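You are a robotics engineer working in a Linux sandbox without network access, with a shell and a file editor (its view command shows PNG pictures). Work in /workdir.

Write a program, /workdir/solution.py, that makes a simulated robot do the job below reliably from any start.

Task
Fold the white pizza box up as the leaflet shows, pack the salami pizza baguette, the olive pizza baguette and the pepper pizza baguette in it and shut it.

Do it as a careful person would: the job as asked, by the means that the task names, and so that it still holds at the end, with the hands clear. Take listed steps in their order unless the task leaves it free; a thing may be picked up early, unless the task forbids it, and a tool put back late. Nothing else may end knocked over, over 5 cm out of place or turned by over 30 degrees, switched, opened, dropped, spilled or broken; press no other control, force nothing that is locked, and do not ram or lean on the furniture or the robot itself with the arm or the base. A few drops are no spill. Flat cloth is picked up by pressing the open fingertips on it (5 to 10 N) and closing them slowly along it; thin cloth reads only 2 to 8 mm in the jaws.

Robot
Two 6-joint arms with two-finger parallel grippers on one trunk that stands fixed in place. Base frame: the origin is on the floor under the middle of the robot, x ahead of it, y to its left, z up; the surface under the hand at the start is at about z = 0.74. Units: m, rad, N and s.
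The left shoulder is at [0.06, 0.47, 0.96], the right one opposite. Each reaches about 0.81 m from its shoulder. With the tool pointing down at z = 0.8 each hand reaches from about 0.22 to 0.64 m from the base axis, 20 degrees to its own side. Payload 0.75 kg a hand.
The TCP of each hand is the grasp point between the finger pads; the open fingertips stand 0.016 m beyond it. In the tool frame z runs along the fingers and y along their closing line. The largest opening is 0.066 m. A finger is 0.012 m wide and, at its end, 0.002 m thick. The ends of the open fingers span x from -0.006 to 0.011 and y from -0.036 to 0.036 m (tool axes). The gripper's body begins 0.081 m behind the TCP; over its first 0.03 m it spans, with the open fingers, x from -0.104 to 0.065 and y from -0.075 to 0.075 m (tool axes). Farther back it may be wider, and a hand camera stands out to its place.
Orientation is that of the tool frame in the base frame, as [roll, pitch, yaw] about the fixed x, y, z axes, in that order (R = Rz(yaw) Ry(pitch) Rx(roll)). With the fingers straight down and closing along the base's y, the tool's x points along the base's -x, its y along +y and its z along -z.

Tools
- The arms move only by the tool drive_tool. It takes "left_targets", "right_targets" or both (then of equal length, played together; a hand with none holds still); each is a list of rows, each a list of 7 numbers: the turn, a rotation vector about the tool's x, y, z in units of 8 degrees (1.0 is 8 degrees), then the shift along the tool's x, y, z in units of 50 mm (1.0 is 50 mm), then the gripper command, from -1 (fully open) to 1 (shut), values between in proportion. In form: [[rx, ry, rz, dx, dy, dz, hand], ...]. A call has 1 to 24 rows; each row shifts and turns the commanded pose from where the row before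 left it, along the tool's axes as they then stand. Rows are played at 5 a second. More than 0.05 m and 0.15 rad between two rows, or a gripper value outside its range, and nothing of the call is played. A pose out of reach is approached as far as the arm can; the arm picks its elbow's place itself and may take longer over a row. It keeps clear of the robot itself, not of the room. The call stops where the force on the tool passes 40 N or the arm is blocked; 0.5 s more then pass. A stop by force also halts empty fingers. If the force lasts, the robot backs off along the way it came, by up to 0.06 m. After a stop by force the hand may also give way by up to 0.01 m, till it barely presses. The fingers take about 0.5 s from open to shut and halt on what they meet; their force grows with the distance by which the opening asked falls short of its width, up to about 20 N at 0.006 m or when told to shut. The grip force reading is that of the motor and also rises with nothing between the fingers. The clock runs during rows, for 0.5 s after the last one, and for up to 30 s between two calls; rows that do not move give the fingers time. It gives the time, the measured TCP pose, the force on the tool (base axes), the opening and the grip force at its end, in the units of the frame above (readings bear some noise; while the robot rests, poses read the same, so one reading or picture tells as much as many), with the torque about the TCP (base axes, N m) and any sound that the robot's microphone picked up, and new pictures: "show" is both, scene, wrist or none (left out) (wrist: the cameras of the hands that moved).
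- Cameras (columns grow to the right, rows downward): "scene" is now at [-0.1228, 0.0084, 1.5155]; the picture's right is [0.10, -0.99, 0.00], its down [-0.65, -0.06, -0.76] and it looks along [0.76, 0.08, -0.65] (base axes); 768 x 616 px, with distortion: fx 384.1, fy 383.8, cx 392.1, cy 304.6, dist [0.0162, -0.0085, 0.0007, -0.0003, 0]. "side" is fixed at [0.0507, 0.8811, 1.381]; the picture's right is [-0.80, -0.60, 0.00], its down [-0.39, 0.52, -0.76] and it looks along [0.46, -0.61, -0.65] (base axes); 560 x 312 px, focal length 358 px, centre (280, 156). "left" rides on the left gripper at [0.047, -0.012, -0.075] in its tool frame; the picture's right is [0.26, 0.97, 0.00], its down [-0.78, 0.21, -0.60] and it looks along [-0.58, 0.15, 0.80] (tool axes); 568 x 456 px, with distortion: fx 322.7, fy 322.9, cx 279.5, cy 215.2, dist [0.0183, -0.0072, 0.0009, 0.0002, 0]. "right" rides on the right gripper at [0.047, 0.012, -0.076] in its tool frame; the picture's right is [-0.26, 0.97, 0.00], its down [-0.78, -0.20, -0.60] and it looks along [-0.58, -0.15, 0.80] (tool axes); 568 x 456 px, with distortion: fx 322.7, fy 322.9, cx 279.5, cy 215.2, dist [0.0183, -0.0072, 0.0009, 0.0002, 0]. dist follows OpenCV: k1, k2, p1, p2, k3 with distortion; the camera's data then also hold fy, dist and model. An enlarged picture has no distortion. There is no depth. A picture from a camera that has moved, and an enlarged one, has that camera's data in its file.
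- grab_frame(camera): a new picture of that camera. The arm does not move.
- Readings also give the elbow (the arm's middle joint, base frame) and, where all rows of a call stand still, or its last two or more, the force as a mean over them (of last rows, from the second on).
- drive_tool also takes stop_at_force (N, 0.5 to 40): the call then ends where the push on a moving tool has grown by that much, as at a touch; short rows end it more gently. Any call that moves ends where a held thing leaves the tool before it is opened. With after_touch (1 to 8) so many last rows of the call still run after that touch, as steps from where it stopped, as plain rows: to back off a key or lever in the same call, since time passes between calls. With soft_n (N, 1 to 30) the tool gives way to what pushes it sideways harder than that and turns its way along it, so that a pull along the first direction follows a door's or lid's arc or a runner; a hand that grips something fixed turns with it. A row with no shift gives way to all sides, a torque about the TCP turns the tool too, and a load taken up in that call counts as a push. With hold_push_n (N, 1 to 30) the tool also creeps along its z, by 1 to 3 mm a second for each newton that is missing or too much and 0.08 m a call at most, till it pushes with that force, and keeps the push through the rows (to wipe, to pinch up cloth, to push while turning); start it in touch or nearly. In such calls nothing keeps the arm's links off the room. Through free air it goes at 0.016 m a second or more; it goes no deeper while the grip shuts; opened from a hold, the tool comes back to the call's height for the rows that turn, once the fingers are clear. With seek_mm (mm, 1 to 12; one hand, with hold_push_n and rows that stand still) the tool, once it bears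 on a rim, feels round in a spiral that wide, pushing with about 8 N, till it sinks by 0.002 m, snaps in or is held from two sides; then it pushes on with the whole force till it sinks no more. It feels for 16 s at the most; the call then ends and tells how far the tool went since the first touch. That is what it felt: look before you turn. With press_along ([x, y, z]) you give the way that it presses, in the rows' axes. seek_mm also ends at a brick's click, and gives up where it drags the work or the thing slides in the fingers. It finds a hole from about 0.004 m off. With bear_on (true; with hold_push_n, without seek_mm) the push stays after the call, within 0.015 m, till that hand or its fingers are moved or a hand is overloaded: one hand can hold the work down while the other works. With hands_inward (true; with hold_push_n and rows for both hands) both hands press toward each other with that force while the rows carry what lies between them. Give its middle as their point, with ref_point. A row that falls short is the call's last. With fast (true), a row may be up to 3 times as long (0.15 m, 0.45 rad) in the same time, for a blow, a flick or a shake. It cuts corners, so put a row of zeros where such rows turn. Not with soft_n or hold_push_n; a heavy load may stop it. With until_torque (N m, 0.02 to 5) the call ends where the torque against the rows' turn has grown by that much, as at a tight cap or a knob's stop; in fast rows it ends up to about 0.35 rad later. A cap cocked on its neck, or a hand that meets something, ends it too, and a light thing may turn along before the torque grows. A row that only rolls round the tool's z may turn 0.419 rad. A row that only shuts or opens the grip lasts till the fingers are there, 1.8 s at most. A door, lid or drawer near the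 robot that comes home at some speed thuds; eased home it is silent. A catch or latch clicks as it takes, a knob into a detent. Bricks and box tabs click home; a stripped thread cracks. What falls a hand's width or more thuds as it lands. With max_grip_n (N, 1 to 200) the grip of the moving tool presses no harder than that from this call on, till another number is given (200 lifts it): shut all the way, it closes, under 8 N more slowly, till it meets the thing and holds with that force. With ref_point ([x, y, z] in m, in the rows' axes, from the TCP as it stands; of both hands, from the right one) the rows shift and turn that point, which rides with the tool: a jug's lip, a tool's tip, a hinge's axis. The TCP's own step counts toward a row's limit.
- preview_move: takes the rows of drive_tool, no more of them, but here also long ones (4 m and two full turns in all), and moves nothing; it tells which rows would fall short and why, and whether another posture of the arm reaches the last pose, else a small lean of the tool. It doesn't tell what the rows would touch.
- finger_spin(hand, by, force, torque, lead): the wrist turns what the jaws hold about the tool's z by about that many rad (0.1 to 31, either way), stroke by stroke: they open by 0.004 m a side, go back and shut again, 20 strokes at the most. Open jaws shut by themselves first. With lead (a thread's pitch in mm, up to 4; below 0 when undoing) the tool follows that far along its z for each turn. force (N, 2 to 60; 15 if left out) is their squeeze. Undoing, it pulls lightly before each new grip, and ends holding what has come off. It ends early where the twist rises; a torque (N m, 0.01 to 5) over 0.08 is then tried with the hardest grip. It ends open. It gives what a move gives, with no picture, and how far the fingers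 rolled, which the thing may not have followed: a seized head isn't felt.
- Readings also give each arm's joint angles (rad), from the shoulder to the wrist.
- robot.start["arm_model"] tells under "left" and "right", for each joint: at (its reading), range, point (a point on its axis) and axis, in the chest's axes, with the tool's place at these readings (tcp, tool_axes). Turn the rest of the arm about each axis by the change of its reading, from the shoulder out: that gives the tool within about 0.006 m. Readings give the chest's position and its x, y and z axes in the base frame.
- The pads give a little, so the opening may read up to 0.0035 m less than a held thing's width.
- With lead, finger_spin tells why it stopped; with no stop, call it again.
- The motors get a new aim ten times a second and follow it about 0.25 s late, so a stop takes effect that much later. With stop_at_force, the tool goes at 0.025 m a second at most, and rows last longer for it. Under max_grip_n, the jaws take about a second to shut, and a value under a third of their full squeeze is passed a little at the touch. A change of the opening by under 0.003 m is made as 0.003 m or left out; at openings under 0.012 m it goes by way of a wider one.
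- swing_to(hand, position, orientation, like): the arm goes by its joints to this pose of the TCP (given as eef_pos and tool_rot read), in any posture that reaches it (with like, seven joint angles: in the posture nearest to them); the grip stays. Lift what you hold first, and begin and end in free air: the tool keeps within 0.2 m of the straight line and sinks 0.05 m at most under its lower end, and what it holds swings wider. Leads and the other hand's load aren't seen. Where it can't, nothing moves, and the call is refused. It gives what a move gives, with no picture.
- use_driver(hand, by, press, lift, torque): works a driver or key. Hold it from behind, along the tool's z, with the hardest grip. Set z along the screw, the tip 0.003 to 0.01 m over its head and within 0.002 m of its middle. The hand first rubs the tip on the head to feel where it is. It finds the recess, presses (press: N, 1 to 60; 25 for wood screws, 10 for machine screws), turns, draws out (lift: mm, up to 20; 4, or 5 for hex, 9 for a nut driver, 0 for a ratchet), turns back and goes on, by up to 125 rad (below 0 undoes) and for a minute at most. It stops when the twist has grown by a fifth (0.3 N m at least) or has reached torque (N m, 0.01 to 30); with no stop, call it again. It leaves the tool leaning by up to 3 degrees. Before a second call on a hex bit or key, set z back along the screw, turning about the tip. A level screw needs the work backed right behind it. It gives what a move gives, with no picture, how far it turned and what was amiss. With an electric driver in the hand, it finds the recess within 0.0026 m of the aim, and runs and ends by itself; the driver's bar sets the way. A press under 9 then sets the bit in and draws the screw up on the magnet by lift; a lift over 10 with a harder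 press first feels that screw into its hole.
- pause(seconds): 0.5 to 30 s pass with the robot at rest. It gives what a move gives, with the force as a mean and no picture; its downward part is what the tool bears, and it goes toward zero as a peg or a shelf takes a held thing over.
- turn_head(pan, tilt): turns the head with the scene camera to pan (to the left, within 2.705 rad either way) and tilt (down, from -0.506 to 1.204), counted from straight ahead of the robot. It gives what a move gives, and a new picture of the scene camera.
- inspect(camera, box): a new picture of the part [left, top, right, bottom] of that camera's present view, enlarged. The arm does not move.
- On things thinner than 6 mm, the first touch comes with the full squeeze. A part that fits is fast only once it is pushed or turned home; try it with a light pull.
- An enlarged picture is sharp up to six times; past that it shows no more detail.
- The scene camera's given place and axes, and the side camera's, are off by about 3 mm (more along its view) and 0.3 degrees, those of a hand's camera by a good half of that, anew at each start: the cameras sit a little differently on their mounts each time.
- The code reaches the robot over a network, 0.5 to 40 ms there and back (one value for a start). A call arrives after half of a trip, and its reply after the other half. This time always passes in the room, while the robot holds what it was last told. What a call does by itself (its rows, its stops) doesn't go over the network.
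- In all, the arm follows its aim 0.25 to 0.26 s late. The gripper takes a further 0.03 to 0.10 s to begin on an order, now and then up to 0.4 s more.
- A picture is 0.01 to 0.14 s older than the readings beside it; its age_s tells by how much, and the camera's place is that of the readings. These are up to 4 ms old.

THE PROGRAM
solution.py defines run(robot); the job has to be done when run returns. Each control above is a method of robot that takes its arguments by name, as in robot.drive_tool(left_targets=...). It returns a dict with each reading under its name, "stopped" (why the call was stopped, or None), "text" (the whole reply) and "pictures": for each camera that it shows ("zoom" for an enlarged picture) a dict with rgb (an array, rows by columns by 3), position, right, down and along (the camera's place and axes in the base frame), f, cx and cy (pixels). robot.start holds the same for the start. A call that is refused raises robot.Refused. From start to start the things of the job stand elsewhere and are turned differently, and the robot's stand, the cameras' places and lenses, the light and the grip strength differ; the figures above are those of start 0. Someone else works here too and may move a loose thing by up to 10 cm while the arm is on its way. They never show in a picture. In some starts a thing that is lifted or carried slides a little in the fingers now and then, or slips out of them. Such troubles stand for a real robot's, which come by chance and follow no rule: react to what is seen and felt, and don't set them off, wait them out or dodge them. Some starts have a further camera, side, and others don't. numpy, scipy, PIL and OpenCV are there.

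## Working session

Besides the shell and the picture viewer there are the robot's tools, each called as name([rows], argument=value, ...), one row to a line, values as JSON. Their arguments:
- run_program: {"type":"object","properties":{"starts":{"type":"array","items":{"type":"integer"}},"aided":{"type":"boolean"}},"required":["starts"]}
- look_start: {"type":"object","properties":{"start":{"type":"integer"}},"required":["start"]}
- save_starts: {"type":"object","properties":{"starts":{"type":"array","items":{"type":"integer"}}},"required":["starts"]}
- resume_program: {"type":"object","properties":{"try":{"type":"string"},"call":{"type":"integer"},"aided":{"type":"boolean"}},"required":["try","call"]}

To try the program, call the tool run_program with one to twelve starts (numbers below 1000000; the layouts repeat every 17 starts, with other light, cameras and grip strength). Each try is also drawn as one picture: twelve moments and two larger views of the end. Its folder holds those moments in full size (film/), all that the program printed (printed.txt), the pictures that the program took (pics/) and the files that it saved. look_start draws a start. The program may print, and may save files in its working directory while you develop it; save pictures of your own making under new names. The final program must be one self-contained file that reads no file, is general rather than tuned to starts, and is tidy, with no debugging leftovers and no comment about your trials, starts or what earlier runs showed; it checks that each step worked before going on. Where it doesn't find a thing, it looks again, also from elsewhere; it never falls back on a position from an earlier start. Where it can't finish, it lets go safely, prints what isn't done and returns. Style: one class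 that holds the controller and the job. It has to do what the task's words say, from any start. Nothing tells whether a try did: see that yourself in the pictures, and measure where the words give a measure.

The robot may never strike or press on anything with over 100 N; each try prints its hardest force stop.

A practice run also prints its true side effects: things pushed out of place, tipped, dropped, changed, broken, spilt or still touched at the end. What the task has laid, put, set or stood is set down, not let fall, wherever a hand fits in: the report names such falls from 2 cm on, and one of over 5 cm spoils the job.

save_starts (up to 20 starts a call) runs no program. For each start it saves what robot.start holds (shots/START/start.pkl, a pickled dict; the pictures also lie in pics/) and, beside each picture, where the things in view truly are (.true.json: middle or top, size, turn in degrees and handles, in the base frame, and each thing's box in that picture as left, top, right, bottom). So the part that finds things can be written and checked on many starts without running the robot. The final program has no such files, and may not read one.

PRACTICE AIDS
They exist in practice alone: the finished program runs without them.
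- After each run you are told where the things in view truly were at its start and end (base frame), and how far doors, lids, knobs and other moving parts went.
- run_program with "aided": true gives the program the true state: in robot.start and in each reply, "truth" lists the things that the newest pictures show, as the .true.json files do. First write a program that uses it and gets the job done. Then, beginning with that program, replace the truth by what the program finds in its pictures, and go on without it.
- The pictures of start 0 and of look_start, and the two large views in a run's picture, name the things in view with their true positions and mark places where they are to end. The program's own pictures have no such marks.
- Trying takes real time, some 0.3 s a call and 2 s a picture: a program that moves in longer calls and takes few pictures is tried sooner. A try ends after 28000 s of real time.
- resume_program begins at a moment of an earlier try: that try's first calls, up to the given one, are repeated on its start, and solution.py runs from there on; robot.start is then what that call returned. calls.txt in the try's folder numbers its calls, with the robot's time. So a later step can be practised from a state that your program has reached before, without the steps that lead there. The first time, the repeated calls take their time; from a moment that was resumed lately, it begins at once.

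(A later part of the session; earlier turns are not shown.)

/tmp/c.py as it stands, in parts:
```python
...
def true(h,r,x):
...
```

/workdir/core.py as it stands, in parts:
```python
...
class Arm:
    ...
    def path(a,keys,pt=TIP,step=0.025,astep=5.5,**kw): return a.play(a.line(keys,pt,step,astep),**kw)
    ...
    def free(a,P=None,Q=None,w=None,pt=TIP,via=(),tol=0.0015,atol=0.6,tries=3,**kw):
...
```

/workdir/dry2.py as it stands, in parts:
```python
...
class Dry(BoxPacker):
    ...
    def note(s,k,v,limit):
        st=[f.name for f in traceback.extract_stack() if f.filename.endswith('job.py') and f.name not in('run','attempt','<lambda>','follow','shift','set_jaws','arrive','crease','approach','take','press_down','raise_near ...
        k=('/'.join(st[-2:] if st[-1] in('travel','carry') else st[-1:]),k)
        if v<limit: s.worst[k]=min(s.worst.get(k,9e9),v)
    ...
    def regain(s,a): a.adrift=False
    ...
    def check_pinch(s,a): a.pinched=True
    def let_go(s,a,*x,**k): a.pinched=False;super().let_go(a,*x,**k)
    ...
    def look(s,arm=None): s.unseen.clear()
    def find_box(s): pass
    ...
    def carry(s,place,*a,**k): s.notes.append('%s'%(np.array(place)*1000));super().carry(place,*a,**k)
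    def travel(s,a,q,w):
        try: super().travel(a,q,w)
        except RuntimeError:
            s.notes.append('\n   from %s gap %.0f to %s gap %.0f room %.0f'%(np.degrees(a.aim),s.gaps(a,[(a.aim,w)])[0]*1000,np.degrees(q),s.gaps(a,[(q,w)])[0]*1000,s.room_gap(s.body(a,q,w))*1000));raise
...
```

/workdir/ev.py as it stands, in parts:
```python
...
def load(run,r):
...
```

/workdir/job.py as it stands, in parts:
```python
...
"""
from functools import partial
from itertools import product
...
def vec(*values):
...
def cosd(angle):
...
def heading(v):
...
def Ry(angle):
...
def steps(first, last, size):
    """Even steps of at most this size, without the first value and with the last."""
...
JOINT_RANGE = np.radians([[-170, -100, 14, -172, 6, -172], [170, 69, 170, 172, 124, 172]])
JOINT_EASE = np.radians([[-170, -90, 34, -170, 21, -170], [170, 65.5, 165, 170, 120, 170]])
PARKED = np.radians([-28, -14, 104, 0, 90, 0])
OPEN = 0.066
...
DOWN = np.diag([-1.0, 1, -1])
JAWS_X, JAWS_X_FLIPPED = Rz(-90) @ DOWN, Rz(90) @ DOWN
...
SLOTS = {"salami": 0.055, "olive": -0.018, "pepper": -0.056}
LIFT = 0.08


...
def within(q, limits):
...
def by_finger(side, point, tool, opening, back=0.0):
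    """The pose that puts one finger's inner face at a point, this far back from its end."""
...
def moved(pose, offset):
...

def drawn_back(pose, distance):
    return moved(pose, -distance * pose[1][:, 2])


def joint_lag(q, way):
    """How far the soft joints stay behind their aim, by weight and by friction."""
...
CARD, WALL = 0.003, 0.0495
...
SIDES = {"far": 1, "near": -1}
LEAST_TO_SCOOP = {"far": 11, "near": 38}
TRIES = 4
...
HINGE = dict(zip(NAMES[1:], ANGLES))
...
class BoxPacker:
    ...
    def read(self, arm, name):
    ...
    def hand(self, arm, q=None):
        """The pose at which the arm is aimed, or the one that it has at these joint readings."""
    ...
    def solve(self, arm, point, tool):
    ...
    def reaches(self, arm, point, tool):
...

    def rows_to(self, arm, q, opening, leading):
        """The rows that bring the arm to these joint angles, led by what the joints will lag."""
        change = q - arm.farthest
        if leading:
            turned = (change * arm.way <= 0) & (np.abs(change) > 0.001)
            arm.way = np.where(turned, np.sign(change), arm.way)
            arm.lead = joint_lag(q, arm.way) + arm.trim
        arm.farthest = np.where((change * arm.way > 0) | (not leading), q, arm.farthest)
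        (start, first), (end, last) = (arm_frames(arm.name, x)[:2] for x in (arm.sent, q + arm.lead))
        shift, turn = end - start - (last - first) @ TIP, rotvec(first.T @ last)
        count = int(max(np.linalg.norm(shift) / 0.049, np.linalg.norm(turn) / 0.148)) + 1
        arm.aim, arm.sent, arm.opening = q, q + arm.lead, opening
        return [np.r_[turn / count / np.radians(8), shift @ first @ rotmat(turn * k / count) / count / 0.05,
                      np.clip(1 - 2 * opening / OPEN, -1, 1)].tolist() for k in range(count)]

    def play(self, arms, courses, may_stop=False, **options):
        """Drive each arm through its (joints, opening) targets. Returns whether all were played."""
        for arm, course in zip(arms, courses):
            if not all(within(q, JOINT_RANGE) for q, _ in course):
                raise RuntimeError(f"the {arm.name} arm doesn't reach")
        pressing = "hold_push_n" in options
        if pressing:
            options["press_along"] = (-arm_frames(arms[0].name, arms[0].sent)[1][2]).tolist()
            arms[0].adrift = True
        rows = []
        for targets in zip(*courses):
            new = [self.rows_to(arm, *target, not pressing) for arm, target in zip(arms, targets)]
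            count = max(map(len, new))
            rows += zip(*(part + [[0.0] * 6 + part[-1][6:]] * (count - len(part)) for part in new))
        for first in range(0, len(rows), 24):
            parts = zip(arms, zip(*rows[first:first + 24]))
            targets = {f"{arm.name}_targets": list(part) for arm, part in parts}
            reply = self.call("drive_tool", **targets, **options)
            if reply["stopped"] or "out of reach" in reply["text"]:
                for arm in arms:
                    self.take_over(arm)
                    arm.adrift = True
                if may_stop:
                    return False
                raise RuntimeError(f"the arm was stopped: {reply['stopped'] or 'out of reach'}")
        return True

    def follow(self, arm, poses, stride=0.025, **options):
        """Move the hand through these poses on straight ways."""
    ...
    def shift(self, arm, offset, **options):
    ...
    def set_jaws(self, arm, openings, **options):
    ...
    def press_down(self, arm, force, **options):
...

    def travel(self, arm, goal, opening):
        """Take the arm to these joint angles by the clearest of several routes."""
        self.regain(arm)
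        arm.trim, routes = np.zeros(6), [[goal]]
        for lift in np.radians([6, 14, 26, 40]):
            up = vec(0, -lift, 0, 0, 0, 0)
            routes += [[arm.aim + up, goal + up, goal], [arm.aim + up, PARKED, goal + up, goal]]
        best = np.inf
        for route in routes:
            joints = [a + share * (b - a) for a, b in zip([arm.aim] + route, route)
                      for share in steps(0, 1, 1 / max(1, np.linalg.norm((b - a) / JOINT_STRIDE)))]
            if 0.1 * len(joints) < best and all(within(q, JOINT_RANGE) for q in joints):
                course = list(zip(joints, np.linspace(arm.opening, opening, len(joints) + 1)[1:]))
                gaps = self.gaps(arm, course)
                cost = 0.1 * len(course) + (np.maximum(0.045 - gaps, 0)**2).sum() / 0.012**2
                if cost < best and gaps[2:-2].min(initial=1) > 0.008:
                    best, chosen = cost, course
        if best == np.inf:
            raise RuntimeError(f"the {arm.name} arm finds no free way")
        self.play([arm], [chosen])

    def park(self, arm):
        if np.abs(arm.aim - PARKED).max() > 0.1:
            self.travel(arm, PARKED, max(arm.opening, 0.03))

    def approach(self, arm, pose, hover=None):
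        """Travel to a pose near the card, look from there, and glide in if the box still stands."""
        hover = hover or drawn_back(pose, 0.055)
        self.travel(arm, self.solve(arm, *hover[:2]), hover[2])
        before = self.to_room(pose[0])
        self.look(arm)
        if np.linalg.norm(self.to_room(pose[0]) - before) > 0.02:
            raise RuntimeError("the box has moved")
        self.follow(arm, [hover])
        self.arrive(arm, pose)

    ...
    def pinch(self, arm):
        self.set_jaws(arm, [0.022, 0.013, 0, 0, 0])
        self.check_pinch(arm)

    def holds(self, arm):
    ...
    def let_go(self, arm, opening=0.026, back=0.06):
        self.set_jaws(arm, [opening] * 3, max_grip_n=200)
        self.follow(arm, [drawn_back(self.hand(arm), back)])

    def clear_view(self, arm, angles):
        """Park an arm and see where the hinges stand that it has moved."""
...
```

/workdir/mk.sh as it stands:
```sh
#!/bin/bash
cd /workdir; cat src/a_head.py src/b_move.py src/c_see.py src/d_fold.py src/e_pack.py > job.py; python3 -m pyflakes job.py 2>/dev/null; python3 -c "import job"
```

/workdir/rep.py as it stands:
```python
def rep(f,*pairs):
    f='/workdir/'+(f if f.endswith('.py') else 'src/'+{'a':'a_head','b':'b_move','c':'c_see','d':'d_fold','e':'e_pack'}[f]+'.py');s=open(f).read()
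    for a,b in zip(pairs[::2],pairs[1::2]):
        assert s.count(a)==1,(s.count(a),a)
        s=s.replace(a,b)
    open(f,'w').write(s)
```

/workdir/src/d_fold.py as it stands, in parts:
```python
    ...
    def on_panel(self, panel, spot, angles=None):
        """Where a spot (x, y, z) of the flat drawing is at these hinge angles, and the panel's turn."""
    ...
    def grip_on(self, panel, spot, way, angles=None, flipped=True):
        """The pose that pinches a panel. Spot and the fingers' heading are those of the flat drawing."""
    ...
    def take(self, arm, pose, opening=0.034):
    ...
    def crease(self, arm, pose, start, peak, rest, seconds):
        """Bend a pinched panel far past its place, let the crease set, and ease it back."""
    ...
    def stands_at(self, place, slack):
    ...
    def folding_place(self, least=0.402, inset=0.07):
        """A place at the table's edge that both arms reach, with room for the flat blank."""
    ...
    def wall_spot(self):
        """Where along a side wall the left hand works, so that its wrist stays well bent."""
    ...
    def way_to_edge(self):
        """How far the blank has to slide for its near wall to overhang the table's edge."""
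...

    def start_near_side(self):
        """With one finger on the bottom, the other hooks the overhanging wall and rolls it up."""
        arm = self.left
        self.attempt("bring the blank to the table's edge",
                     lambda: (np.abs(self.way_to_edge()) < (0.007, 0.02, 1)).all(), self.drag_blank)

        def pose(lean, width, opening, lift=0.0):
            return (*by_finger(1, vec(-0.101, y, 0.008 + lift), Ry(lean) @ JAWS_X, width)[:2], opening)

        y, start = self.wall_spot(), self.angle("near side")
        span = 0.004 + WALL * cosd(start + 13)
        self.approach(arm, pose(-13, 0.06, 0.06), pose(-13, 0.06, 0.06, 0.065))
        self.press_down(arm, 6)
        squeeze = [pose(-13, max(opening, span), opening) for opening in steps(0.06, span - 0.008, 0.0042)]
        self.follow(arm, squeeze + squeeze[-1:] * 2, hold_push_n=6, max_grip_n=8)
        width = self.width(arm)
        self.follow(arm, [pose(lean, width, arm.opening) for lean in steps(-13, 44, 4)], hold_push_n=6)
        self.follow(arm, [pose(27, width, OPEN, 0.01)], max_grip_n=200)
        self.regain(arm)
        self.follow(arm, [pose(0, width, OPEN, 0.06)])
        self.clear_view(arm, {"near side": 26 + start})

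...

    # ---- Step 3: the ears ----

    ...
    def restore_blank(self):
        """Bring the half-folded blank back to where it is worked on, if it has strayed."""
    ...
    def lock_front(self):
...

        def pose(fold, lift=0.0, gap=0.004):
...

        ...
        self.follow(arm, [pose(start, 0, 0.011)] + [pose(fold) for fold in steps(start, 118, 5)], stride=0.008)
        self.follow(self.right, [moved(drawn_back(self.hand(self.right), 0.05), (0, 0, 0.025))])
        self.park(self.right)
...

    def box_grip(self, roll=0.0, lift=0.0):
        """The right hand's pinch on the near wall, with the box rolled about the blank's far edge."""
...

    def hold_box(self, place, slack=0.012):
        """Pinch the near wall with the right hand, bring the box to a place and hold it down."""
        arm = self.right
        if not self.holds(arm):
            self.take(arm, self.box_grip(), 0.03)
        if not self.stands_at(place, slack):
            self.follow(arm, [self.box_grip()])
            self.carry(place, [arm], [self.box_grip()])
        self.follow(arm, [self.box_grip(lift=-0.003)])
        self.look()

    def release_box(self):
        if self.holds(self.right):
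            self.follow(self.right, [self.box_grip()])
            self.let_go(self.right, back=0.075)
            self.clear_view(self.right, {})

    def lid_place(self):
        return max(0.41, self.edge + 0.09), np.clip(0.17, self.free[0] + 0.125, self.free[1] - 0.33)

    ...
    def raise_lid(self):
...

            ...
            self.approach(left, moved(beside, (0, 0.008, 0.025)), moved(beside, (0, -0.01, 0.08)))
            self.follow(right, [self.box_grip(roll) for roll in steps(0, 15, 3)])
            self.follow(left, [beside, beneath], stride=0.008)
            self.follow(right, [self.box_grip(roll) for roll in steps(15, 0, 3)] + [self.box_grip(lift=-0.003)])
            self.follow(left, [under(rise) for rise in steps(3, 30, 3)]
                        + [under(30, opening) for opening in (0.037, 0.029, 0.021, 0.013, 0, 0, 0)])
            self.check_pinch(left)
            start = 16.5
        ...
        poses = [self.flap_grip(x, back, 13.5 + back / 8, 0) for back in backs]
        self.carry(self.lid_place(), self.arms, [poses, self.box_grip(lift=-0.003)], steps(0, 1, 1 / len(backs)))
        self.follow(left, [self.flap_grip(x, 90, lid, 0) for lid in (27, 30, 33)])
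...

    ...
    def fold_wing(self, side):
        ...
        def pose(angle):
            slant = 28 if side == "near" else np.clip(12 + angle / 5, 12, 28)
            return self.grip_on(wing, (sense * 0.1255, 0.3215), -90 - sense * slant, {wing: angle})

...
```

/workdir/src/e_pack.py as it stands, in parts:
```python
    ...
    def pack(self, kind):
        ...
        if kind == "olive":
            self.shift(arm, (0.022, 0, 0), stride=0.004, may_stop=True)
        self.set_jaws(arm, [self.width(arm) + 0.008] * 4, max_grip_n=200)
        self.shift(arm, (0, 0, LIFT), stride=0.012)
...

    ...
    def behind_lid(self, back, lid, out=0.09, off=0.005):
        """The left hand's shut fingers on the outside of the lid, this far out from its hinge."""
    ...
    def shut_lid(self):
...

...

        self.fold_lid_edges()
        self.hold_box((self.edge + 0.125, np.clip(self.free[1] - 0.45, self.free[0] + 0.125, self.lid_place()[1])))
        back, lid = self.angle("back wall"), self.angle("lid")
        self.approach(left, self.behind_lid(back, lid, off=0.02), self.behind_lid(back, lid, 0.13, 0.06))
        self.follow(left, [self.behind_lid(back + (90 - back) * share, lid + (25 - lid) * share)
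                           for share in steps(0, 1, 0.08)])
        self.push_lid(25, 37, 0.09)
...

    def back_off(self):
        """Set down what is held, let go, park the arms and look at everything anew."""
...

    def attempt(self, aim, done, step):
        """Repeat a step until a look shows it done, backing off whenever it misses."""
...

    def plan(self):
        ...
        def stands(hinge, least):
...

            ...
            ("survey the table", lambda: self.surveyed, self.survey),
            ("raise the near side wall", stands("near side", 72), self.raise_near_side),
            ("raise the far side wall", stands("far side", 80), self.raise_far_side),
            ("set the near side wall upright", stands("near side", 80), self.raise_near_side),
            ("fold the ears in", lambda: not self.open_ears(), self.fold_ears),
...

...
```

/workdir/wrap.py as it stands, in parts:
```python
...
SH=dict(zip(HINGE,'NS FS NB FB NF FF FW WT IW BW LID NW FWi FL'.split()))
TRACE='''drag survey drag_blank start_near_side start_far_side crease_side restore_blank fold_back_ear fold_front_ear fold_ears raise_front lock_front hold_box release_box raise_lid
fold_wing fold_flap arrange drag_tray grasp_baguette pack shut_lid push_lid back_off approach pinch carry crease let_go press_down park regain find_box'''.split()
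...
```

```bash
cd /workdir; for s in 23 31; do echo == $s; python3 lg.py 065_start$s 0 2000 a | awk '/grasp_baguette/{p=1} /LOOK/&&p{c++} p{print} /FOOD/{p=0}' | grep -v "LOOK\|film" | cut -c1-130 | head -48; done; python3 - <<'E'
import json
j=json.load(open('/workdir/shots/6/pics/000_scene.true.json'))
for t in (j if isinstance(j,list) else j['things']):
    if 'baguette' in t['name'] or t['name']=='white pizza box': print(t)
E
```

```text
== 23
599 grasp_baguette left [355 -114 740] 26
601  l 31 at [-19.4 -225.4 86.1] off [0.3 -1.7 -2.2] 0.2° w 66.0/66 F [-7 14 2]
602 SIGHT moved [1 -1 0] -3
603  l 5 at [-18.1 -224.9 33.7] off [0.5 -0.2 -2.5] 0.1° w 66.0/66 F [2 -4 2]
606  l 1 at [-17.4 -224.9 37.4] off [1.3 -0.3 1.1] 0.4° w 66.0/66 F [12 -20 -4]
607  l 5 at [-17.9 -225.3 7.8] off [0.8 -0.6 -0.5] 0.4° w 66.0/66 F [-10 16 4]
608  l 8 at [-16.1 -226.5 8.2] off [2.6 -1.8 -0] 0.5° w 49.9/0 F [-6 9 3] max_grip_n
609  l 7 at [-17.2 -223.7 86.6] off [1.4 1 -1.7] 0.3° w 49.9/0 F [1 -1 -6]
610  l 16 at [55.4 -6.7 86.1] off [0.4 0.3 -1.2] 0.4° w 49.9/0 F [10 -8 -4]
612  l 1 at [55.3 -6.5 86.3] off [0.3 0.5 -1] 0.3° w 49.9/0 F [10 -8 -6]
614  l 5 at [56.5 -5 36.3] off [1.5 2 -0.9] 0.4° w 49.9/0 F [1 -0 3]
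616  l 1 at [54.7 -7.5 37.1] off [-0.3 -0.5 -0.1] 0.3° w 49.9/0 F [-9 7 1]
617  l 7 at [56.8 -8.8 10.8] off [1.8 -1.8 3.6] 0.7° w 49.9/0 F [-5 4 2]
618  l 4 at [56.6 -9.8 10.7] off [1.6 -2.8 3.5] 0.8° w 57.8/58 F [-5 4 3] max_grip_n
619  l 7 at [53 -8.6 89.9] off [-2 -1.6 2.6] 0.9° w 57.8/58 F [-3 1 -6]
621  l 28 at [-68.4 494.3 312.6] off [-0.4 2.6 1.8] 0.3° w 57.8/58 F [0 0 2]
623 FOOD salami [437 104] 92 err [4 1] 1 | pepper [517 -118] 88 err [4 -2] -1 | olive [437 -116] 92 err [4 -2] 2 | tray [433 -115]
627 grasp_baguette right [437 -116 740] 26
629  r 27 at [62.4 -223.8 90.7] off [2.4 1 2.4] 0.7° w 64.8/66 F [-5 -5 2]
630 SIGHT moved [-3 5 0] 1
631  r 5 at [57.4 -219.3 36.5] off [0.5 0.5 0.2] 0.1° w 64.8/66 F [2 1 4]
632  r 5 at [56.9 -218.9 9] off [-0 0.9 0.7] 0.2° w 64.8/66 F [-7 -6 3]
633  r 8 at [59.3 -217.2 9] off [2.4 2.6 0.8] 0.7° w 45.1/0 F [-4 -3 2] max_grip_n
634  r 7 at [56.8 -219.1 85.9] off [-0.1 0.7 -2.3] 0.6° w 45.1/0 F [-2 -1 -6]
635  r 16 at [-18.9 5.6 84.3] off [-0.9 -1.4 -3] 0.6° w 45.1/0 F [-10 -18 -0]
637  r 1 at [-18.5 6 84.3] off [-0.5 -1 -3] 0.6° w 45.1/0 F [-10 -17 -0]
639  r 5 at [-18.9 6.8 32.4] off [-0.9 -0.2 -4.8] 0.3° w 45.1/0 F [3 4 3]
642  r 1 at [-17.4 6.9 34.9] off [0.6 -0.1 -2.3] 0.2° w 45.1/0 F [12 18 -6]
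643  r 7 at [-16.8 10.3 10.5] off [1.2 3.3 3.2] 0.8° w 45.1/0 F [-4 -6 2]
644  r 6 at [4.5 8.2 8.3] off [0.5 1.2 1.1] 0.5° w 44.6/0 F [-7 -10 4]
645  r 4 at [4.3 8.6 7.7] off [0.3 1.6 0.5] 0.7° w 52.8/53 F [7 10 -1] max_grip_n
646  r 7 at [6.7 8 89] off [2.7 1 1.7] 0.6° w 52.8/53 F [-0 -2 -6]
648  r 32 at [-60.1 -710.8 310.4] off [1 1.4 0.1] 0.2° w 52.8/53 F [8 -3 3]
650 FOOD salami [451 104] 92 err [5 -1] -1 | pepper [517 -118] 88 err [4 -2] -1 | olive [387 112] 88 err [4 0] 1 | tray [434 -116]
654 grasp_baguette right [517 -118 740] 18
656  r 28 at [140.2 -221.8 88.9] off [0.4 3 1.1] 0.4° w 64.8/66 F [-12 -8 0]
657 SIGHT moved [-3 3 0] 2
658  r 5 at [136.3 -221.1 34.5] off [-0.4 0.7 -1.3] 0.1° w 64.8/66 F [2 0 3]
660  r 1 at [136.8 -222 36.1] off [0 -0.2 0.4] 0.3° w 64.8/66 F [-4 -2 -4]
661  r 5 at [135.6 -221.2 6.6] off [-1.1 0.6 -1.2] 0.4° w 64.6/66 F [-2 -1 7]
662  r 8 at [136.8 -221.4 6.4] off [0 0.5 -1.3] 0.4° w 45.4/0 F [-0 -0 7] max_grip_n
663  r 7 at [136.5 -222.4 83.3] off [-0.3 -0.5 -4.5] 0.5° w 41.3/0 F [5 3 -5]
664  r 20 at [-58.4 5.4 78.1] off [-2.4 -1.6 -8.6] 0.8° w 41.0/0 F [-10 -20 -1]
666  r 1 at [-59 6.2 78] off [-3 -0.8 -8.7] 0.8° w 41.0/0 F [-9 -18 -1]
668  r 5 at [-59 6.4 29.9] off [-3 -0.6 -6.9] 0.6° w 41.0/0 F [1 2 2]
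670  r 1 at [-56.5 6.8 35.5] off [-0.5 -0.2 -1.3] 0.4° w 41.0/0 F [3 7 -3]
671  r 7 at [-56.6 7.3 8.9] off [-0.6 0.3 2.1] 0.4° w 41.3/0 F [-2 -3 9]
672  r 4 at [-56.5 7.3 8.8] off [-0.5 0.3 2] 0.5° w 49.2/49 F [2 6 -0] max_grip_n
== 31
436 grasp_baguette right [443 -219 740] 18
438  r 25 at [61.1 -223.3 88.7] off [3.7 2.3 0.9] 0.5° w 63.4/66 F [-8 -4 1]
439 SIGHT moved [-2 3 0] 4
440  r 5 at [56.6 -221.8 34.9] off [1.2 0.9 -0.8] 0.1° w 63.4/66 F [3 0 3]
443  r 1 at [53.8 -222.8 33.9] off [-1.6 -0.2 -1.8] 0.5° w 63.4/66 F [-0 -0 -5]
444  r 5 at [53.7 -222.2 7.2] off [-1.7 0.4 -0.5] 0.4° w 64.4/66 F [2 1 3]
445  r 8 at [53.9 -222.2 7.1] off [-1.5 0.4 -0.6] 0.4° w 49.5/0 F [-1 -1 8] max_grip_n
446  r 7 at [52.5 -222.4 85.2] off [-2.9 0.3 -2.6] 0.3° w 49.5/0 F [-1 -0 -6]
447  r 16 at [51.8 5.4 81.6] off [-3.2 -1.6 -5.1] 0.7° w 49.5/0 F [-12 -14 -1]
449  r 1 at [50.9 5.1 79.1] off [-4.1 -1.9 -7.7] 1.0° w 49.5/0 F [-1 -1 1]
451  r 5 at [51.9 6 32.6] off [-3.1 -1 -4.2] 0.6° w 49.5/0 F [2 2 2]
454  r 1 at [55.7 6.4 34.5] off [0.7 -0.6 -2.2] 0.3° w 49.5/0 F [5 5 -6]
455  r 7 at [54.5 7.2 6.6] off [-0.5 0.2 -0.2] 0.4° w 49.5/0 F [-0 0 3]
456  r 4 at [54.2 7.6 6.5] off [-0.8 0.6 -0.3] 0.5° w 57.4/58 F [-10 -10 5] max_grip_n
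457  r 7 at [56.5 7.3 89] off [1.5 0.3 2.2] 0.5° w 57.4/58 F [-0 -1 -5]
459  r 28 at [-81.7 -612.4 311.6] off [-1.7 0.6 0.4] 0.3° w 57.4/58 F [7 -4 2]
461 FOOD salami [443 12] 88 err [1 -1] 0 | olive [523 -220] 92 err [2 -4] 0 | pepper [603 -220] 88 err [2 -4] -2 | tray [519 -219]
465 grasp_baguette right [523 -220 740] 0
467  r 27 at [136.5 -224.4 88] off [1.1 2.6 1.5] 0.7° w 63.4/66 F [-6 -3 2]
468 SIGHT moved [-2 5 0] 1
469  r 5 at [132.8 -220.8 33.3] off [-0.6 1.2 -1.2] 0.4° w 63.4/66 F [3 2 2]
472  r 1 at [133.9 -222 34.5] off [0.5 -0 -0] 0.2° w 63.4/66 F [6 4 -5]
473  r 5 at [131.7 -222.2 4.9] off [-1.6 -0.2 -1.6] 0.2° w 65.3/66 F [4 2 12]
474  r 8 at [133.2 -222.1 5.2] off [-0.2 -0.1 -1.3] 0.2° w 40.3/0 F [-3 -2 7] max_grip_n
475  r 7 at [131.4 -222.3 82.8] off [-1.9 -0.3 -3.7] 0.2° w 40.6/0 F [-1 -2 -7]
476  r 19 at [-19.6 6.4 81.6] off [-1.6 -0.6 -3.9] 0.2° w 40.6/0 F [-11 -17 -2]
478  r 1 at [-19.3 7 82] off [-1.3 -0 -3.5] 0.2° w 40.6/0 F [-10 -17 -2]
480  r 5 at [-19.5 6.6 31.1] off [-1.5 -0.4 -4.4] 0.2° w 40.6/0 F [2 2 3]
482  r 1 at [-18.5 7.2 34.6] off [-0.5 0.2 -0.9] 0.1° w 40.6/0 F [5 8 -4]
483  r 7 at [-19.8 5.6 3.9] off [-1.8 -1.4 -1.6] 0.4° w 40.3/0 F [1 2 11]
484  r 6 at [-1.6 9.4 4.2] off [-5.6 2.4 -1.3] 0.3° w 40.3/0 F [-14 -16 7]
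485  r 4 at [-0.6 9.3 4.5] off [-4.6 2.3 -1] 0.5° w 47.9/48 F [-6 -5 8] max_grip_n
486  r 7 at [2.4 5.5 78] off [-1.6 -1.5 -7.5] 0.7° w 48.2/48 F [-0 -1 -6]
488  r 31 at [-81.2 -613.9 309.8] off [-0.3 0 -1.4] 0.4° w 48.5/48 F [8 -4 2]
490 FOOD salami [463 17] 88 err [2 -1] -1 | pepper [603 -219] 88 err [4 -3] -2 | tray [518 -218] 2
{'name': 'white pizza box', 'centre': [0.462, 0.227, 0.741], 'size': [0.213, 0.213, 0.003], 'yaw': 19.0, 'tilt': 0, 'foot_top_z': [0.74, 0.743], 'box': [261, 270, 347, 344]}
{'name': 'salami pizza baguette', 'centre': [0.414, -0.111, 0.754], 'size': [0.15, 0.05, 0.02], 'yaw': -88.0, 'tilt': 0, 'foot_top_z': [0.744, 0.764], 'box': [390, 300, 441, 317]}
{'name': 'olive pizza baguette', 'centre': [0.494, -0.113, 0.754], 'size': [0.15, 0.05, 0.02], 'yaw': -90.0, 'tilt': 0, 'foot_top_z': [0.744, 0.764], 'box': [390, 280, 438, 295]}
{'name': 'pepper pizza baguette', 'centre': [0.574, -0.116, 0.754], 'size': [0.15, 0.05, 0.02], 'yaw': -92.0, 'tilt': 0, 'foot_top_z': [0.744, 0.764], 'box': [389, 261, 435, 275]}
```

```bash
cd /workdir; grep -h "gripped\|around" runs/05[0-9]_start2/printed.txt runs/060_start2/printed.txt runs/04[0-9]_start2/printed.txt runs/0[45][0-9]_start2/log.txt 2>/dev/null | cut -c1-170 | head -30; ls runs/065_start31/pics | sed -n '/5[0-9][0-9]_right/p' | tail; sed -n 470,476p runs/065_start31/calls.txt | cut -c1-250
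```

```text
around | t 694 y- [ 110.4 -261.4   17.5] y+ [  45.9 -252.5   10.4] w 65.4 gf 0.0 e [2.4 1.8 5.9] F [-0.6 -0.4 21.1] | box 0 0 1 y4 t0 LS 89 RS 89 LF 90 FW 89 WT 90 IW 89 
gripped | t 697 y- [ 100.2 -259.4   14.5] y+ [  50.9 -253.     9.4] w 50.0 gf 5.7 e [-0.2  2.6  4. ] F [ 0.4  1.2 20.8] | box 0 0 1 y4 t0 LS 89 RS 89 LF 90 FW 89 WT 90 IW
around | t 692 y- [ 102.9 -266.1   17.3] y+ [  38.1 -256.5   10.6] w 65.9 gf 0.0 e [-0.3 -0.7 -0.1] F [-0.3 -0.5  4.7] | box -0 -0 1 y5 t0 RS 89 LF 90 FW 89 WT 90 IW 90 L
gripped | t 695 y- [  94.6 -264.1   15. ] y+ [  45.4 -256.9    9.9] w 50.0 gf 4.4 e [-0.8  0.1 -1.5] F [-1.3 -2.   5.6] | box -0 -0 1 y5 t0 RS 89 LF 90 FW 89 WT 90 IW 90 
around | t 719 y- [-89.5   2.7   7.5] y+ [-26.4  -6.4   7.6] w 63.8 gf 0.2 e [-0.5 -0.4 -1.5] F [ 2.  -1.5  2.3] | box -13 -1 1 y3 t0 LS 89 RS 89 LF 90 LB 89 RB 89 FW 89 
gripped | t 722 y- [-82.9   2.1   6.9] y+ [-33.8  -5.    6.9] w 49.6 gf 3.7 e [-0.9 -0.  -2.1] F [ 0.7 -0.4  4.9] | box -13 -1 1 y3 t0 LS 89 RS 89 LF 90 LB 89 RB 89 FW 89
around | t 747 y- [ -35.  -199.8    8.5] y+ [  29.3 -209.7   17.2] w 65.7 gf 0.1 e [ 2.  -0.6  3.8] F [-6.2  7.8  4.6] | box 0 0 1 y4 t0 LS 89 RS 89 LF 90 LB 89 RB 89 FW 
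gripped | t 750 y- [ -24.2 -202.8    8.6] y+ [  18.  -209.4   14.2] w 43.1 gf 2.7 e [ 1.7 -2.   2.4] F [-7.   8.5  4.8] | box 0 0 1 y4 t0 LS 89 RS 89 LF 90 LB 89 RB 89 FW
around | t 773 y- [ -53.5 -243.5   19.8] y+ [-117.7 -231.1   11.4] w 65.9 gf 0.1 e [1.4 0.9 1.6] F [-5.3 -2.8  4.2] | box -0 0 1 y4 t0 LS 89 RS 89 LF 90 FW 89 WT 90 IW 90
gripped | t 776 y- [ -62.7 -242.4   17.8] y+ [-104.8 -233.8   12.1] w 43.3 gf 3.1 e [3.2 0.1 1. ] F [-6.8 -4.3  5. ] | box -0 0 1 y4 t0 LS 89 RS 89 LF 90 FW 89 WT 90 IW 9
around | t 692 y- [ 105.7 -260.9   17.3] y+ [  40.8 -251.5   11. ] w 65.9 gf 0.0 e [2.2 2.4 5.2] F [-11.4  -7.3  10.3] | box -0 -0 1 y5 t0 RS 89 LF 90 FW 89 WT 90 IW 90 L
gripped | t 695 y- [  99.4 -257.5   15.7] y+ [  50.2 -250.5   10.5] w 50.0 gf 3.6 e [3.7 4.6 4.1] F [ 1.2 -0.6  7. ] | box -0 -0 1 y5 t0 RS 89 LF 90 FW 89 WT 90 IW 90 LID
around | t 720 y- [-79.9  -6.3   3.7] y+ [-16.7 -15.1   3.5] w 63.8 gf 0.0 e [-1.1 -0.3 -2.4] F [ 1.5 -1.5  3.3] | box -4 -1 1 y5 t0 LS 89 RS 89 LF 90 LB 89 RB 89 FW 89 W
gripped | t 723 y- [-70.8  -6.8   3.6] y+ [-23.4 -13.5   3.4] w 47.9 gf 6.1 e [ 0.1  0.3 -2.5] F [ 0.6 -0.9  5.8] | box -7 -1 1 y4 t0 LS 89 RS 89 LF 90 LB 89 RB 89 FW 89 
around | t 745 y- [  28.8 -244.    16.8] y+ [ -34.3 -232.8   10.9] w 64.3 gf 0.0 e [2.1 1.  4.8] F [-8.6 -7.   7.8] | box -0 0 1 y5 t0 LS 89 RS 89 LF 90 FW 89 WT 90 IW 90
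gripped | t 749 y- [  21.1 -241.5   14.6] y+ [ -23.  -233.9   10.3] w 44.9 gf 4.0 e [3.9 1.7 3.5] F [-5.6 -2.9  5.6] | box -0 0 1 y5 t0 LS 89 RS 89 LF 90 FW 89 WT 90 IW 9
around | t 692 y- [ 105.7 -260.9   17.3] y+ [  40.8 -251.5   11. ] w 65.9 gf 0.0 e [2.2 2.4 5.2] F [-11.4  -7.3  10.3] | box -0 -0 1 y5 t0 RS 89 LF 90 FW 89 WT 90 IW 90 L
gripped | t 695 y- [  99.4 -257.5   15.7] y+ [  50.2 -250.5   10.5] w 50.0 gf 3.6 e [3.7 4.6 4.1] F [ 1.2 -0.6  7. ] | box -0 -0 1 y5 t0 RS 89 LF 90 FW 89 WT 90 IW 90 LID
around | t 720 y- [-80.4  -5.6   4.3] y+ [-17.2 -14.5   4.1] w 63.8 gf 0.0 e [-0.6  0.3 -1.8] F [ 0.6 -0.3  3.3] | box -4 -1 1 y5 t0 LS 89 RS 89 LF 90 LB 89 RB 89 FW 89 W
gripped | t 723 y- [-71.1  -6.3   3.5] y+ [-23.7 -13.1   3.3] w 47.9 gf 5.0 e [ 0.9  0.6 -2.6] F [ 2.2 -2.2  4.9] | box -5 -1 1 y5 t0 LS 89 RS 89 LF 90 LB 89 RB 89 FW 89 
around | t 745 y- [  27.2 -244.9   16.9] y+ [ -35.5 -233.3   11. ] w 64.1 gf 0.2 e [2.8 0.6 5. ] F [-6.8 -3.5  5.8] | box -0 -0 1 y5 t0 LS 89 RS 89 LF 90 FW 89 WT 90 IW 9
gripped | t 748 y- [  20.  -242.9   15.3] y+ [ -25.  -234.8   10.9] w 45.9 gf 3.4 e [4.4 0.9 4.1] F [-5.1 -1.3  5.1] | box -0 -0 1 y5 t0 LS 89 RS 89 LF 90 FW 89 WT 90 IW 
around | t 774 y- [-83.2  -1.4   4.2] y+ [-18.3  -4.7   3.8] w 65.0 gf 0.0 e [-1.1  1.1 -2. ] F [ 1.4 -2.2  2.8] | box -3 -2 1 y4 t0 LS 89 RS 89 LF 90 LB 89 RB 89 FW 89 W
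gripped | t 777 y- [-70.9  -1.4   3.3] y+ [-26.9  -3.5   3.3] w 44.1 gf 3.0 e [ 0.8  1.7 -2.7] F [-1.1  3.7  3.4] | box -4 -2 1 y4 t0 LS 89 RS 89 LF 90 LB 89 RB 89 FW 89 
around | t 800 y- [ -42.9 -226.5   16.6] y+ [-107.4 -214.1   10.7] w 65.9 gf 0.2 e [1.5 1.7 4.6] F [-4.  -4.   7.6] | box 0 0 1 y4 t0 LS 89 RS 89 LF 90 FW 89 WT 90 IW 90 
gripped | t 804 y- [ -51.1 -224.9   14.2] y+ [ -95.6 -215.8    9.7] w 45.6 gf 3.5 e [3.2 1.7 3. ] F [-0.2 -0.1  6.5] | box 0 0 1 y4 t0 LS 89 RS 89 LF 90 FW 89 WT 90 IW 90
522_right.json
522_right.png
470 1091.1 s drive_tool
471 1091.8 s drive_tool
472 1092.5 s drive_tool
473 1094.6 s drive_tool
474 1099.3 s drive_tool
475 1101.2 s drive_tool
476 1105.5 s drive_tool
```

```bash
cd /workdir && cp -r src src_ctx10 && cat > /tmp/p1.py <<'E'
import sys;sys.path.insert(0,'/workdir')
from rep import rep
s=open('/workdir/src/d_fold.py').read()
a=s.index('    def start_near_side(self):');b=s.index('    # ---- Step 3: the ears')
new='''    def tip_blank(self):
        """The left hand pins the far wall down while the right one tips the blank up about it."""
        self.restore_blank()
        wall, hinge = self.angle("near side") + 3, vec(0.1065, 0, CARD / 2)

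        def pose(rise):
            for way in range(52, 53 + int(rise / 2)):
                angles = {"near side": wall - 0.7 * rise}
                point, tool, _ = self.grip_on("near side", (-0.1245, -0.128), way, angles)
                point, tool = hinge + Ry(rise) @ (point - hinge), Ry(rise) @ tool
                if self.reaches(self.right, point, tool):
                    break
            return point, tool, 0.0

        self.take(self.right, pose(0), 0.04)
        self.approach(self.left, (vec(0.118, 0.04, 0.011), DOWN, 0.0))
        self.press_down(self.left, 12, bear_on=True)
        self.follow(self.right, [pose(rise) for rise in np.r_[steps(0, 52, 2.5), steps(52, 27, 2.5)]])
        self.regain(self.left)
        self.shift(self.left, (0.02, 0, 0.06))
        self.follow(self.right, [pose(rise) for rise in steps(27, 0, 2.5)])
        self.let_go(self.right)
        self.park(self.right)
        self.clear_view(self.left, {"far side": 16, "near side": 82})

    def roll_wall(self, side):
        """With one finger on the bottom, the other hooks a wall's edge and rolls the wall up."""
        arm, wall, sense = self.left, f"{side} side", SIDES[side]
        if side == "near":
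            self.attempt("bring the blank to the table's edge",
                         lambda: (np.abs(self.way_to_edge()) < (0.007, 0.02, 1)).all(), self.drag_blank)
        else:
            self.attempt("lift the far wall off the table", lambda: self.angle(wall) > 9, self.tip_blank)

        def pose(lean, width, opening, lift=0.0):
            tool = Ry(-sense * lean) @ JAWS_X
            return (*by_finger(-sense, vec(sense * 0.101, y, 0.008 + lift), tool, width)[:2], opening)

        (first, last), y, start = ROLL[side], self.wall_spot(), self.angle(wall)
        span = 0.004 + WALL * cosd(start - first)
        self.approach(arm, pose(first, 0.06, 0.06), pose(first, 0.06, 0.06, 0.065))
        self.press_down(arm, 6)
        squeeze = [pose(first, max(opening, span), opening) for opening in steps(0.06, span - 0.008, 0.0042)]
        self.follow(arm, squeeze + squeeze[-1:] * 2, hold_push_n=6, max_grip_n=8)
        width = self.width(arm)
        self.follow(arm, [pose(lean, width, arm.opening) for lean in steps(first, last, 4)], hold_push_n=6)
        self.follow(arm, [pose(last - 17, width, OPEN, 0.01)], max_grip_n=200)
        self.regain(arm)
        self.follow(arm, [pose(0, width, OPEN, 0.06)])
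        self.clear_view(arm, {wall: (start + last - first) / 2.1})

    def crease_side(self, side):
        """Close the jaws round a wall so that it stands up between them, and crease it."""
        arm, wall, sense = self.left, f"{side} side", SIDES[side]
        if self.angle(wall) < 30:
            raise RuntimeError(f"the {wall} has stayed low")
        y, depth, start = self.wall_spot(), 0.022, self.angle(wall) if self.angle(wall) > 60 else 39

        def scooping(opening):
            angle = max(start, heading((max(opening - CARD, 0), depth)))
            edge = self.on_panel(wall, vec(sense * 0.156, y, 0), {wall: angle})[0]
            edge[0] += sense * max(0, opening - 0.026) / 3
            point = by_finger(sense, edge, JAWS_X, max(opening, CARD), depth)[0]
            return point, JAWS_X, opening * (opening > 0.012)

        def bent(angle):
            spot = sense * (0.156 - depth), y
            return moved(self.grip_on(wall, spot, 90 + 90 * sense, {wall: angle}, sense > 0), (0, 0, 0.002))

        self.approach(arm, scooping(0.05))
        openings = *steps(0.05, 0.026, 0.006), *steps(0.026, 0.002, 0.003), 0, 0
        self.follow(arm, [scooping(opening) for opening in openings])
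        self.pinch(arm)
        if not self.stands_at(self.folding_place(), 0.01):
            self.carry(self.folding_place(), [arm], [bent(90)])
        self.crease(arm, bent, 90, 144, 86, 30)
        self.let_go(arm)
        self.clear_view(arm, {wall: 84})

    def raise_side(self, side):
        """Card springs back by half, so a flat wall is rolled twice before the jaws can take it."""
        wall = f"{side} side"
        if self.angle(wall) < 60:
            self.attempt(f"start the {wall} wall", lambda: self.angle(wall) > 22, partial(self.roll_wall, side))
            self.roll_wall(side)
        self.crease_side(side)

'''
open('/workdir/src/d_fold.py','w').write(s[:a]+new+s[b:])
rep('a','LEAST_TO_SCOOP = {"far": 11, "near": 38}','ROLL = {"far": (0, 52), "near": (-13, 44)}')
rep('e','''stands("near side", 72), self.raise_near_side),''','''stands("near side", 72), partial(self.raise_side, "near")),''',
 '''stands("far side", 80), self.raise_far_side),''','''stands("far side", 80), partial(self.raise_side, "far")),''',
 '''stands("near side", 80), self.raise_near_side),''','''stands("near side", 80), partial(self.raise_side, "near")),''')
# pinch, retreats, parking
rep('b','''        self.set_jaws(arm, [0.022, 0.013, 0, 0, 0])
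        self.check_pinch(arm)
''','''        """Shut the jaws on the card, anew if they halt before it lies flat between them."""
        for _ in range(3):
            if self.width(arm) > 0.0035:
                self.set_jaws(arm, [0.022, 0.013, 0, 0, 0])
        self.check_pinch(arm)
''',
'''        self.follow(arm, [drawn_back(self.hand(arm), back)])
''','''        self.follow(arm, [self.backed(arm, self.hand(arm), back)])
''',
'''        hover = hover or drawn_back(pose, 0.055)
''','''        hover = hover or self.backed(arm, pose, 0.055)
''',
'''    def rows_to(self''','''    def backed(self, arm, pose, distance):
        """A pose drawn back along its fingers by this distance, or as far as the arm reaches."""
        poses = (moved(pose, -back * pose[1][:, 2]) for back in np.linspace(distance, 0, 12))
        return next((p for p in poses if within(self.solve(arm, *p[:2]), JOINT_RANGE)), pose)

    def rows_to(self''',
'''    def travel(self, arm, goal, opening):''','''    def travel(self, arm, goal, opening, least=0.008):''',
'''gaps[2:-2].min(initial=1) > 0.008''','''gaps[2:-2].min(initial=1) > least''',
'''self.travel(arm, PARKED, max(arm.opening, 0.03))''','''self.travel(arm, PARKED, max(arm.opening, 0.03), least=0)''',
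'''            if not all(within(q, JOINT_RANGE) for q, _ in course):
                raise RuntimeError(f"the {arm.name} arm doesn't reach")
''','''            if not all(within(q, JOINT_RANGE + JOINT_GRACE) for q, _ in course):
                raise RuntimeError(f"the {arm.name} arm doesn't reach")
''',
'''        change = q - arm.farthest
''','''        q = np.clip(q, *JOINT_RANGE)
        change = q - arm.farthest
''')
rep('a','''def drawn_back(pose, distance):
    return moved(pose, -distance * pose[1][:, 2])


''','','''JOINT_EASE =''','''JOINT_GRACE = np.outer((-1, 1), np.radians([0, 1, 0, 0, 2, 7]))
JOINT_EASE =''')
rep('d','''moved(drawn_back(self.hand(self.right), 0.05), (0, 0, 0.025))''','''moved(self.backed(self.right, self.hand(self.right), 0.05), (0, 0, 0.025))''')
s=open('/workdir/src/d_fold.py').read()
a=s.index('    def box_grip(self');b=s.index('    def lid_place')
new='''    def hold_box(self, place, slack=0.012):
        """Pinch the near wall with the right hand, bring the box to a place and hold it down."""
        arm = self.right
        if not self.holds(arm):
            self.take(arm, self.grip_on("near side", (-0.133, -0.045), 47, {"near side": 90}), 0.03)
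            self.shift(arm, HOLD_DOWN)
        self.look()
        if not self.stands_at(place, slack):
            self.shift(arm, -HOLD_DOWN)
            self.carry(place, [arm], [self.hand(arm)])
            self.shift(arm, HOLD_DOWN)
            self.look()

    def release_box(self):
        if self.holds(self.right):
            self.let_go(self.right, back=0.075)
            self.clear_view(self.right, {})

'''
open('/workdir/src/d_fold.py','w').write(s[:a]+new+s[b:])
rep('a','LIFT = 0.08\n','LIFT, HOLD_DOWN = 0.08, vec(0, 0, -0.003)\n')
rep('d','''            self.follow(right, [self.box_grip(roll) for roll in steps(0, 15, 3)])
''','''            held, pivot = self.hand(right), vec(0.13, 0, 0)
            rolled = [(pivot + Ry(roll) @ (held[0] - HOLD_DOWN - pivot), Ry(roll) @ held[1], 0.0)
                      for roll in range(0, 16, 3)]
            self.follow(right, rolled[1:])
''','''[self.box_grip(roll) for roll in steps(15, 0, 3)] + [self.box_grip(lift=-0.003)])''','''rolled[-2::-1] + [held])''',
'''(0.037, 0.029, 0.021, 0.013, 0, 0, 0)])
            self.check_pinch(left)''','''(0.037, 0.029, 0.021, 0.013, 0, 0, 0)])
            self.pinch(left)''',
'''[poses, self.box_grip(lift=-0.003)]''','''[poses, self.hand(right)]''',
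'''np.clip(12 + angle / 5, 12, 28)''','''np.clip(angle / 4, 0, 28)''')
rep('e','''        self.approach(left, self.behind_lid(back, lid, off=0.02), self.behind_lid(back, lid, 0.13, 0.06))
        self.follow(left, [self.behind_lid(back + (90 - back) * share, lid + (25 - lid) * share)
''','''        self.approach(left, self.behind_lid(back, lid, 0.15, 0.025), self.behind_lid(back, lid, 0.18, 0.055))
        self.follow(left, [self.behind_lid(back + (90 - back) * share, lid + (25 - lid) * share, 0.15 - 0.06 * share)
''','''self.free[1] - 0.45, self.free[0] + 0.125''','''self.free[1] - 0.5, self.free[0] + 0.125''',
'''self.shift(arm, (0.022, 0, 0), stride''','''self.shift(arm, (0.019, 0, 0), stride''',
'''[self.width(arm) + 0.008] * 4''','''[0.058] * 4''')
s=open('/workdir/src/e_pack.py').read()
a=s.index('    def back_off(self');b=s.index('    def attempt')
new='''    def withdraw(self, arm):
        """Set down a baguette if one is held, open the jaws and draw the hand back."""
        self.regain(arm)
        loaded = arm.opening == 0 and self.width(arm) > 0.03
        if loaded:
            drop = max(self.hand(arm)[0][2] - 0.007, 0)
            self.shift(arm, (0, 0, -drop), stride=0.004, stop_at_force=6, may_stop=True)
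        opening = 0.06 if loaded else min(OPEN, self.width(arm) + 0.018)
        self.set_jaws(arm, [opening] * 3, max_grip_n=200, may_stop=True)
        self.follow(arm, [self.backed(arm, self.hand(arm), 0.07)], stride=0.012, may_stop=True)

    def back_off(self):
        """Let go of everything, park the arms and look at the box anew."""
        for arm in self.arms:
            if np.abs(arm.aim - PARKED).max() > 0.1:
                with suppress(RuntimeError):
                    self.withdraw(arm)
        self.unseen.update(HINGE)
        for arm in self.arms:
            self.park(arm)
        self.find_box()

'''
open('/workdir/src/e_pack.py','w').write(s[:a]+new+s[b:])
rep('a','from functools import partial','from contextlib import suppress\nfrom functools import partial')
rep('wrap.py','start_near_side start_far_side','roll_wall tip_blank')
rep('dry2.py',"'raise_near_side','raise_far_side'","'raise_side'",'def travel(s,a,q,w):\n        try: super().travel(a,q,w)','def travel(s,a,q,w,**k):\n        try: super().travel(a,q,w,**k)')
E
python3 /tmp/p1.py && ./mk.sh && time python3 dry2.py
```

```text
The box is folded, packed and shut.
The box is folded, packed and shut.
The box is folded, packed and shut.
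The box is folded, packed and shut.
The box is folded, packed and shut.
The box is folded, packed and shut.
The box is folded, packed and shut.
The box is folded, packed and shut.
The box is folded, packed and shut.
The box is folded, packed and shut.
The box is folded, packed and shut.
The box is folded, packed and shut.
The box is folded, packed and shut.
The box is folded, packed and shut.
The box is folded, packed and shut.
The box is folded, packed and shut.
The box is folded, packed and shut.
L0 rows 3341 [410. 232.] [410. 190.] [430. 127.] [430. 170.] [415. 244.] tray [-122.  100.] l0 l10 l35 tray [ 122. -100.] [465. 170.] 
   roll_wall l jump -22; fold_wing l q2 2; drag r room -24; lift_off r room -4; shut_lid hands 12; push_lid hands 14
L1 rows 3205 [402. 297.] [402. 207.] [410. 192.] [410. 192.] [378. 229.] tray [-12.  20.] l0 l10 l35 tray [ 12. -20.] [418. 192.] 
   tip_blank r room -2; roll_wall l jump -23; fold_front_ear hands 17; fold_wing l q2 -0; shut_lid hands 12; push_lid hands 14
L2 rows 3234 [402. 244.] [402. 190.] [410. 139.] [410. 170.] [378. 196.] tray [-67.  60.] l35 l10 l0 tray [ 67. -60.] [418. 170.] 
   tip_blank r room -2; roll_wall l jump -23; fold_wing l q2 -1; drag r room 2; lift_off r room 9; shut_lid hands 12; push_lid hands 14
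L3 rows 3282 [402. 200.] [402. 190.] [410.  65.] [410. 170.] [378. 102.] tray [-88.  20.] l35 r26 r18 tray [ 88. -20.] [418. 140.] 
   roll_wall l jump -23; fold_wing l q2 -1; shut_lid hands 12; push_lid hands 14
L4 rows 3257 [402. 224.] [402. 190.] [410. 119.] [410. 170.] [378. 126.] tray [-104.   10.] l10 l26 r26 tray [104. -10.] [418. 170.] 
   tip_blank r room -2; roll_wall l jump -23; fold_wing l q2 -1; shut_lid hands 12; push_lid hands 14
L5 rows 3279 [402. 210.] [402. 190.] [410. 105.] [410. 170.] [378. 112.] tray [-95.  10.] l26 r26 r18 tray [ 95. -10.] [418. 170.] 
   tip_blank r room -2; roll_wall l jump -23; fold_wing l q2 -1; pack r q1 1; shut_lid hands 12; push_lid hands 14
L6 rows 3310 [402. 217.] [402. 190.] [410. 112.] [410. 170.] [378. 109.] tray [-46.   0.] l26 r26 r18 tray [46. -0.] [418. 170.] 
   survey/travel l q2 -0; tip_blank r room -2; roll_wall l jump -23; fold_wing l q2 -1; pack r q1 2; shut_lid hands 12; push_lid hands 14
L7 rows 3281 [405. 284.] [405. 194.] [425. 179.] [425. 179.] [410. 256.] tray [-82.  80.] l0 l0 l35 tray [ 82. -80.] [460. 179.] 
   roll_wall l jump -23; fold_front_ear hands 16; fold_wing l q2 2; hold_box r q1 2; release_box r q1 2; drag r room -14; lift_off r room -4; shut_lid hands 12; push_lid hands 14
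L8 rows 3306 [402. 206.] [402. 190.] [410. 101.] [410. 170.] [378. 108.] tray [-34.  10.] l26 r26 r18 tray [ 34. -10.] [418. 170.] 
   tip_blank r room -2; roll_wall l jump -23; fold_wing l q2 -1; shut_lid hands 12; push_lid hands 14
L9 rows 3307 [402. 220.] [402. 190.] [410. 115.] [410. 170.] [378. 202.] tray [-59.  70.] l35 l10 l0 tray [ 59. -70.] [418. 170.] 
   tip_blank r room -2; roll_wall l jump -23; fold_wing l q2 -1; drag r room 2; lift_off r room 9; shut_lid hands 12; push_lid hands 14
L10 rows 3085 [402. 334.] [402. 244.] [410. 229.] [410. 229.] [378. 256.] tray [-16.  10.] l35 l18 l0 [418. 239.] 
   tip_blank r room -2; roll_wall l jump -24; fold_front_ear hands 19; fold_wing l q2 2; grasp_baguette l room 9; shut_lid hands 12; push_lid hands 14
L11 rows 3278 [402. 211.] [402. 190.] [410. 106.] [410. 170.] [378. 213.] tray [-92.  90.] l35 l10 l0 tray [ 92. -90.] [418. 170.] 
   tip_blank r room -2; roll_wall l jump -23; fold_wing l q2 -1; drag r room -11; lift_off r room 9; shut_lid hands 12; push_lid hands 14
L12 rows 3271 [402.  95.] [375.  95.] [410. -70.] [410. 170.] [378. -73.] r0 r0 r0 [418.   5.] 
   fold_wing l q2 -1; shut_lid hands 12; push_lid hands 14
L13 rows 3299 [410. 272.] [410. 190.] [430. 167.] [430. 170.] [415. 234.] tray [-63.  50.] l0 l10 l35 tray [ 63. -50.] [465. 170.] 
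   roll_wall l jump -22; fold_front_ear hands 18; fold_wing l q2 2; drag r room 9; lift_off r room 9; shut_lid hands 12; push_lid hands 14
L14 rows 3140 [402. 178.] [402. 178.] [410.  13.] [410. 170.] [378.  10.] r10 r0 r10 [418.  88.] 
   fold_wing l q2 -1; shut_lid hands 12; push_lid hands 14
L15 rows 3267 [402. 265.] [402. 190.] [410. 160.] [410. 170.] [378. 247.] tray [-107.   70.] l0 l10 l35 tray [107. -70.] [418. 170.] 
   tip_blank r room -2; roll_wall l jump -23; fold_wing l q2 -1; drag r room -5; lift_off r room -4; shut_lid hands 12; push_lid hands 14
L16 rows 3143 [402. 200.] [402. 190.] [410.  57.] [410. 170.] [378.  54.] r26 r10 r26 [418. 132.] 
   roll_wall l jump -23; fold_wing l q2 -1; shut_lid hands 12; push_lid hands 14
real	0m51.464s
user	1m37.523s
sys	0m0.805s
```

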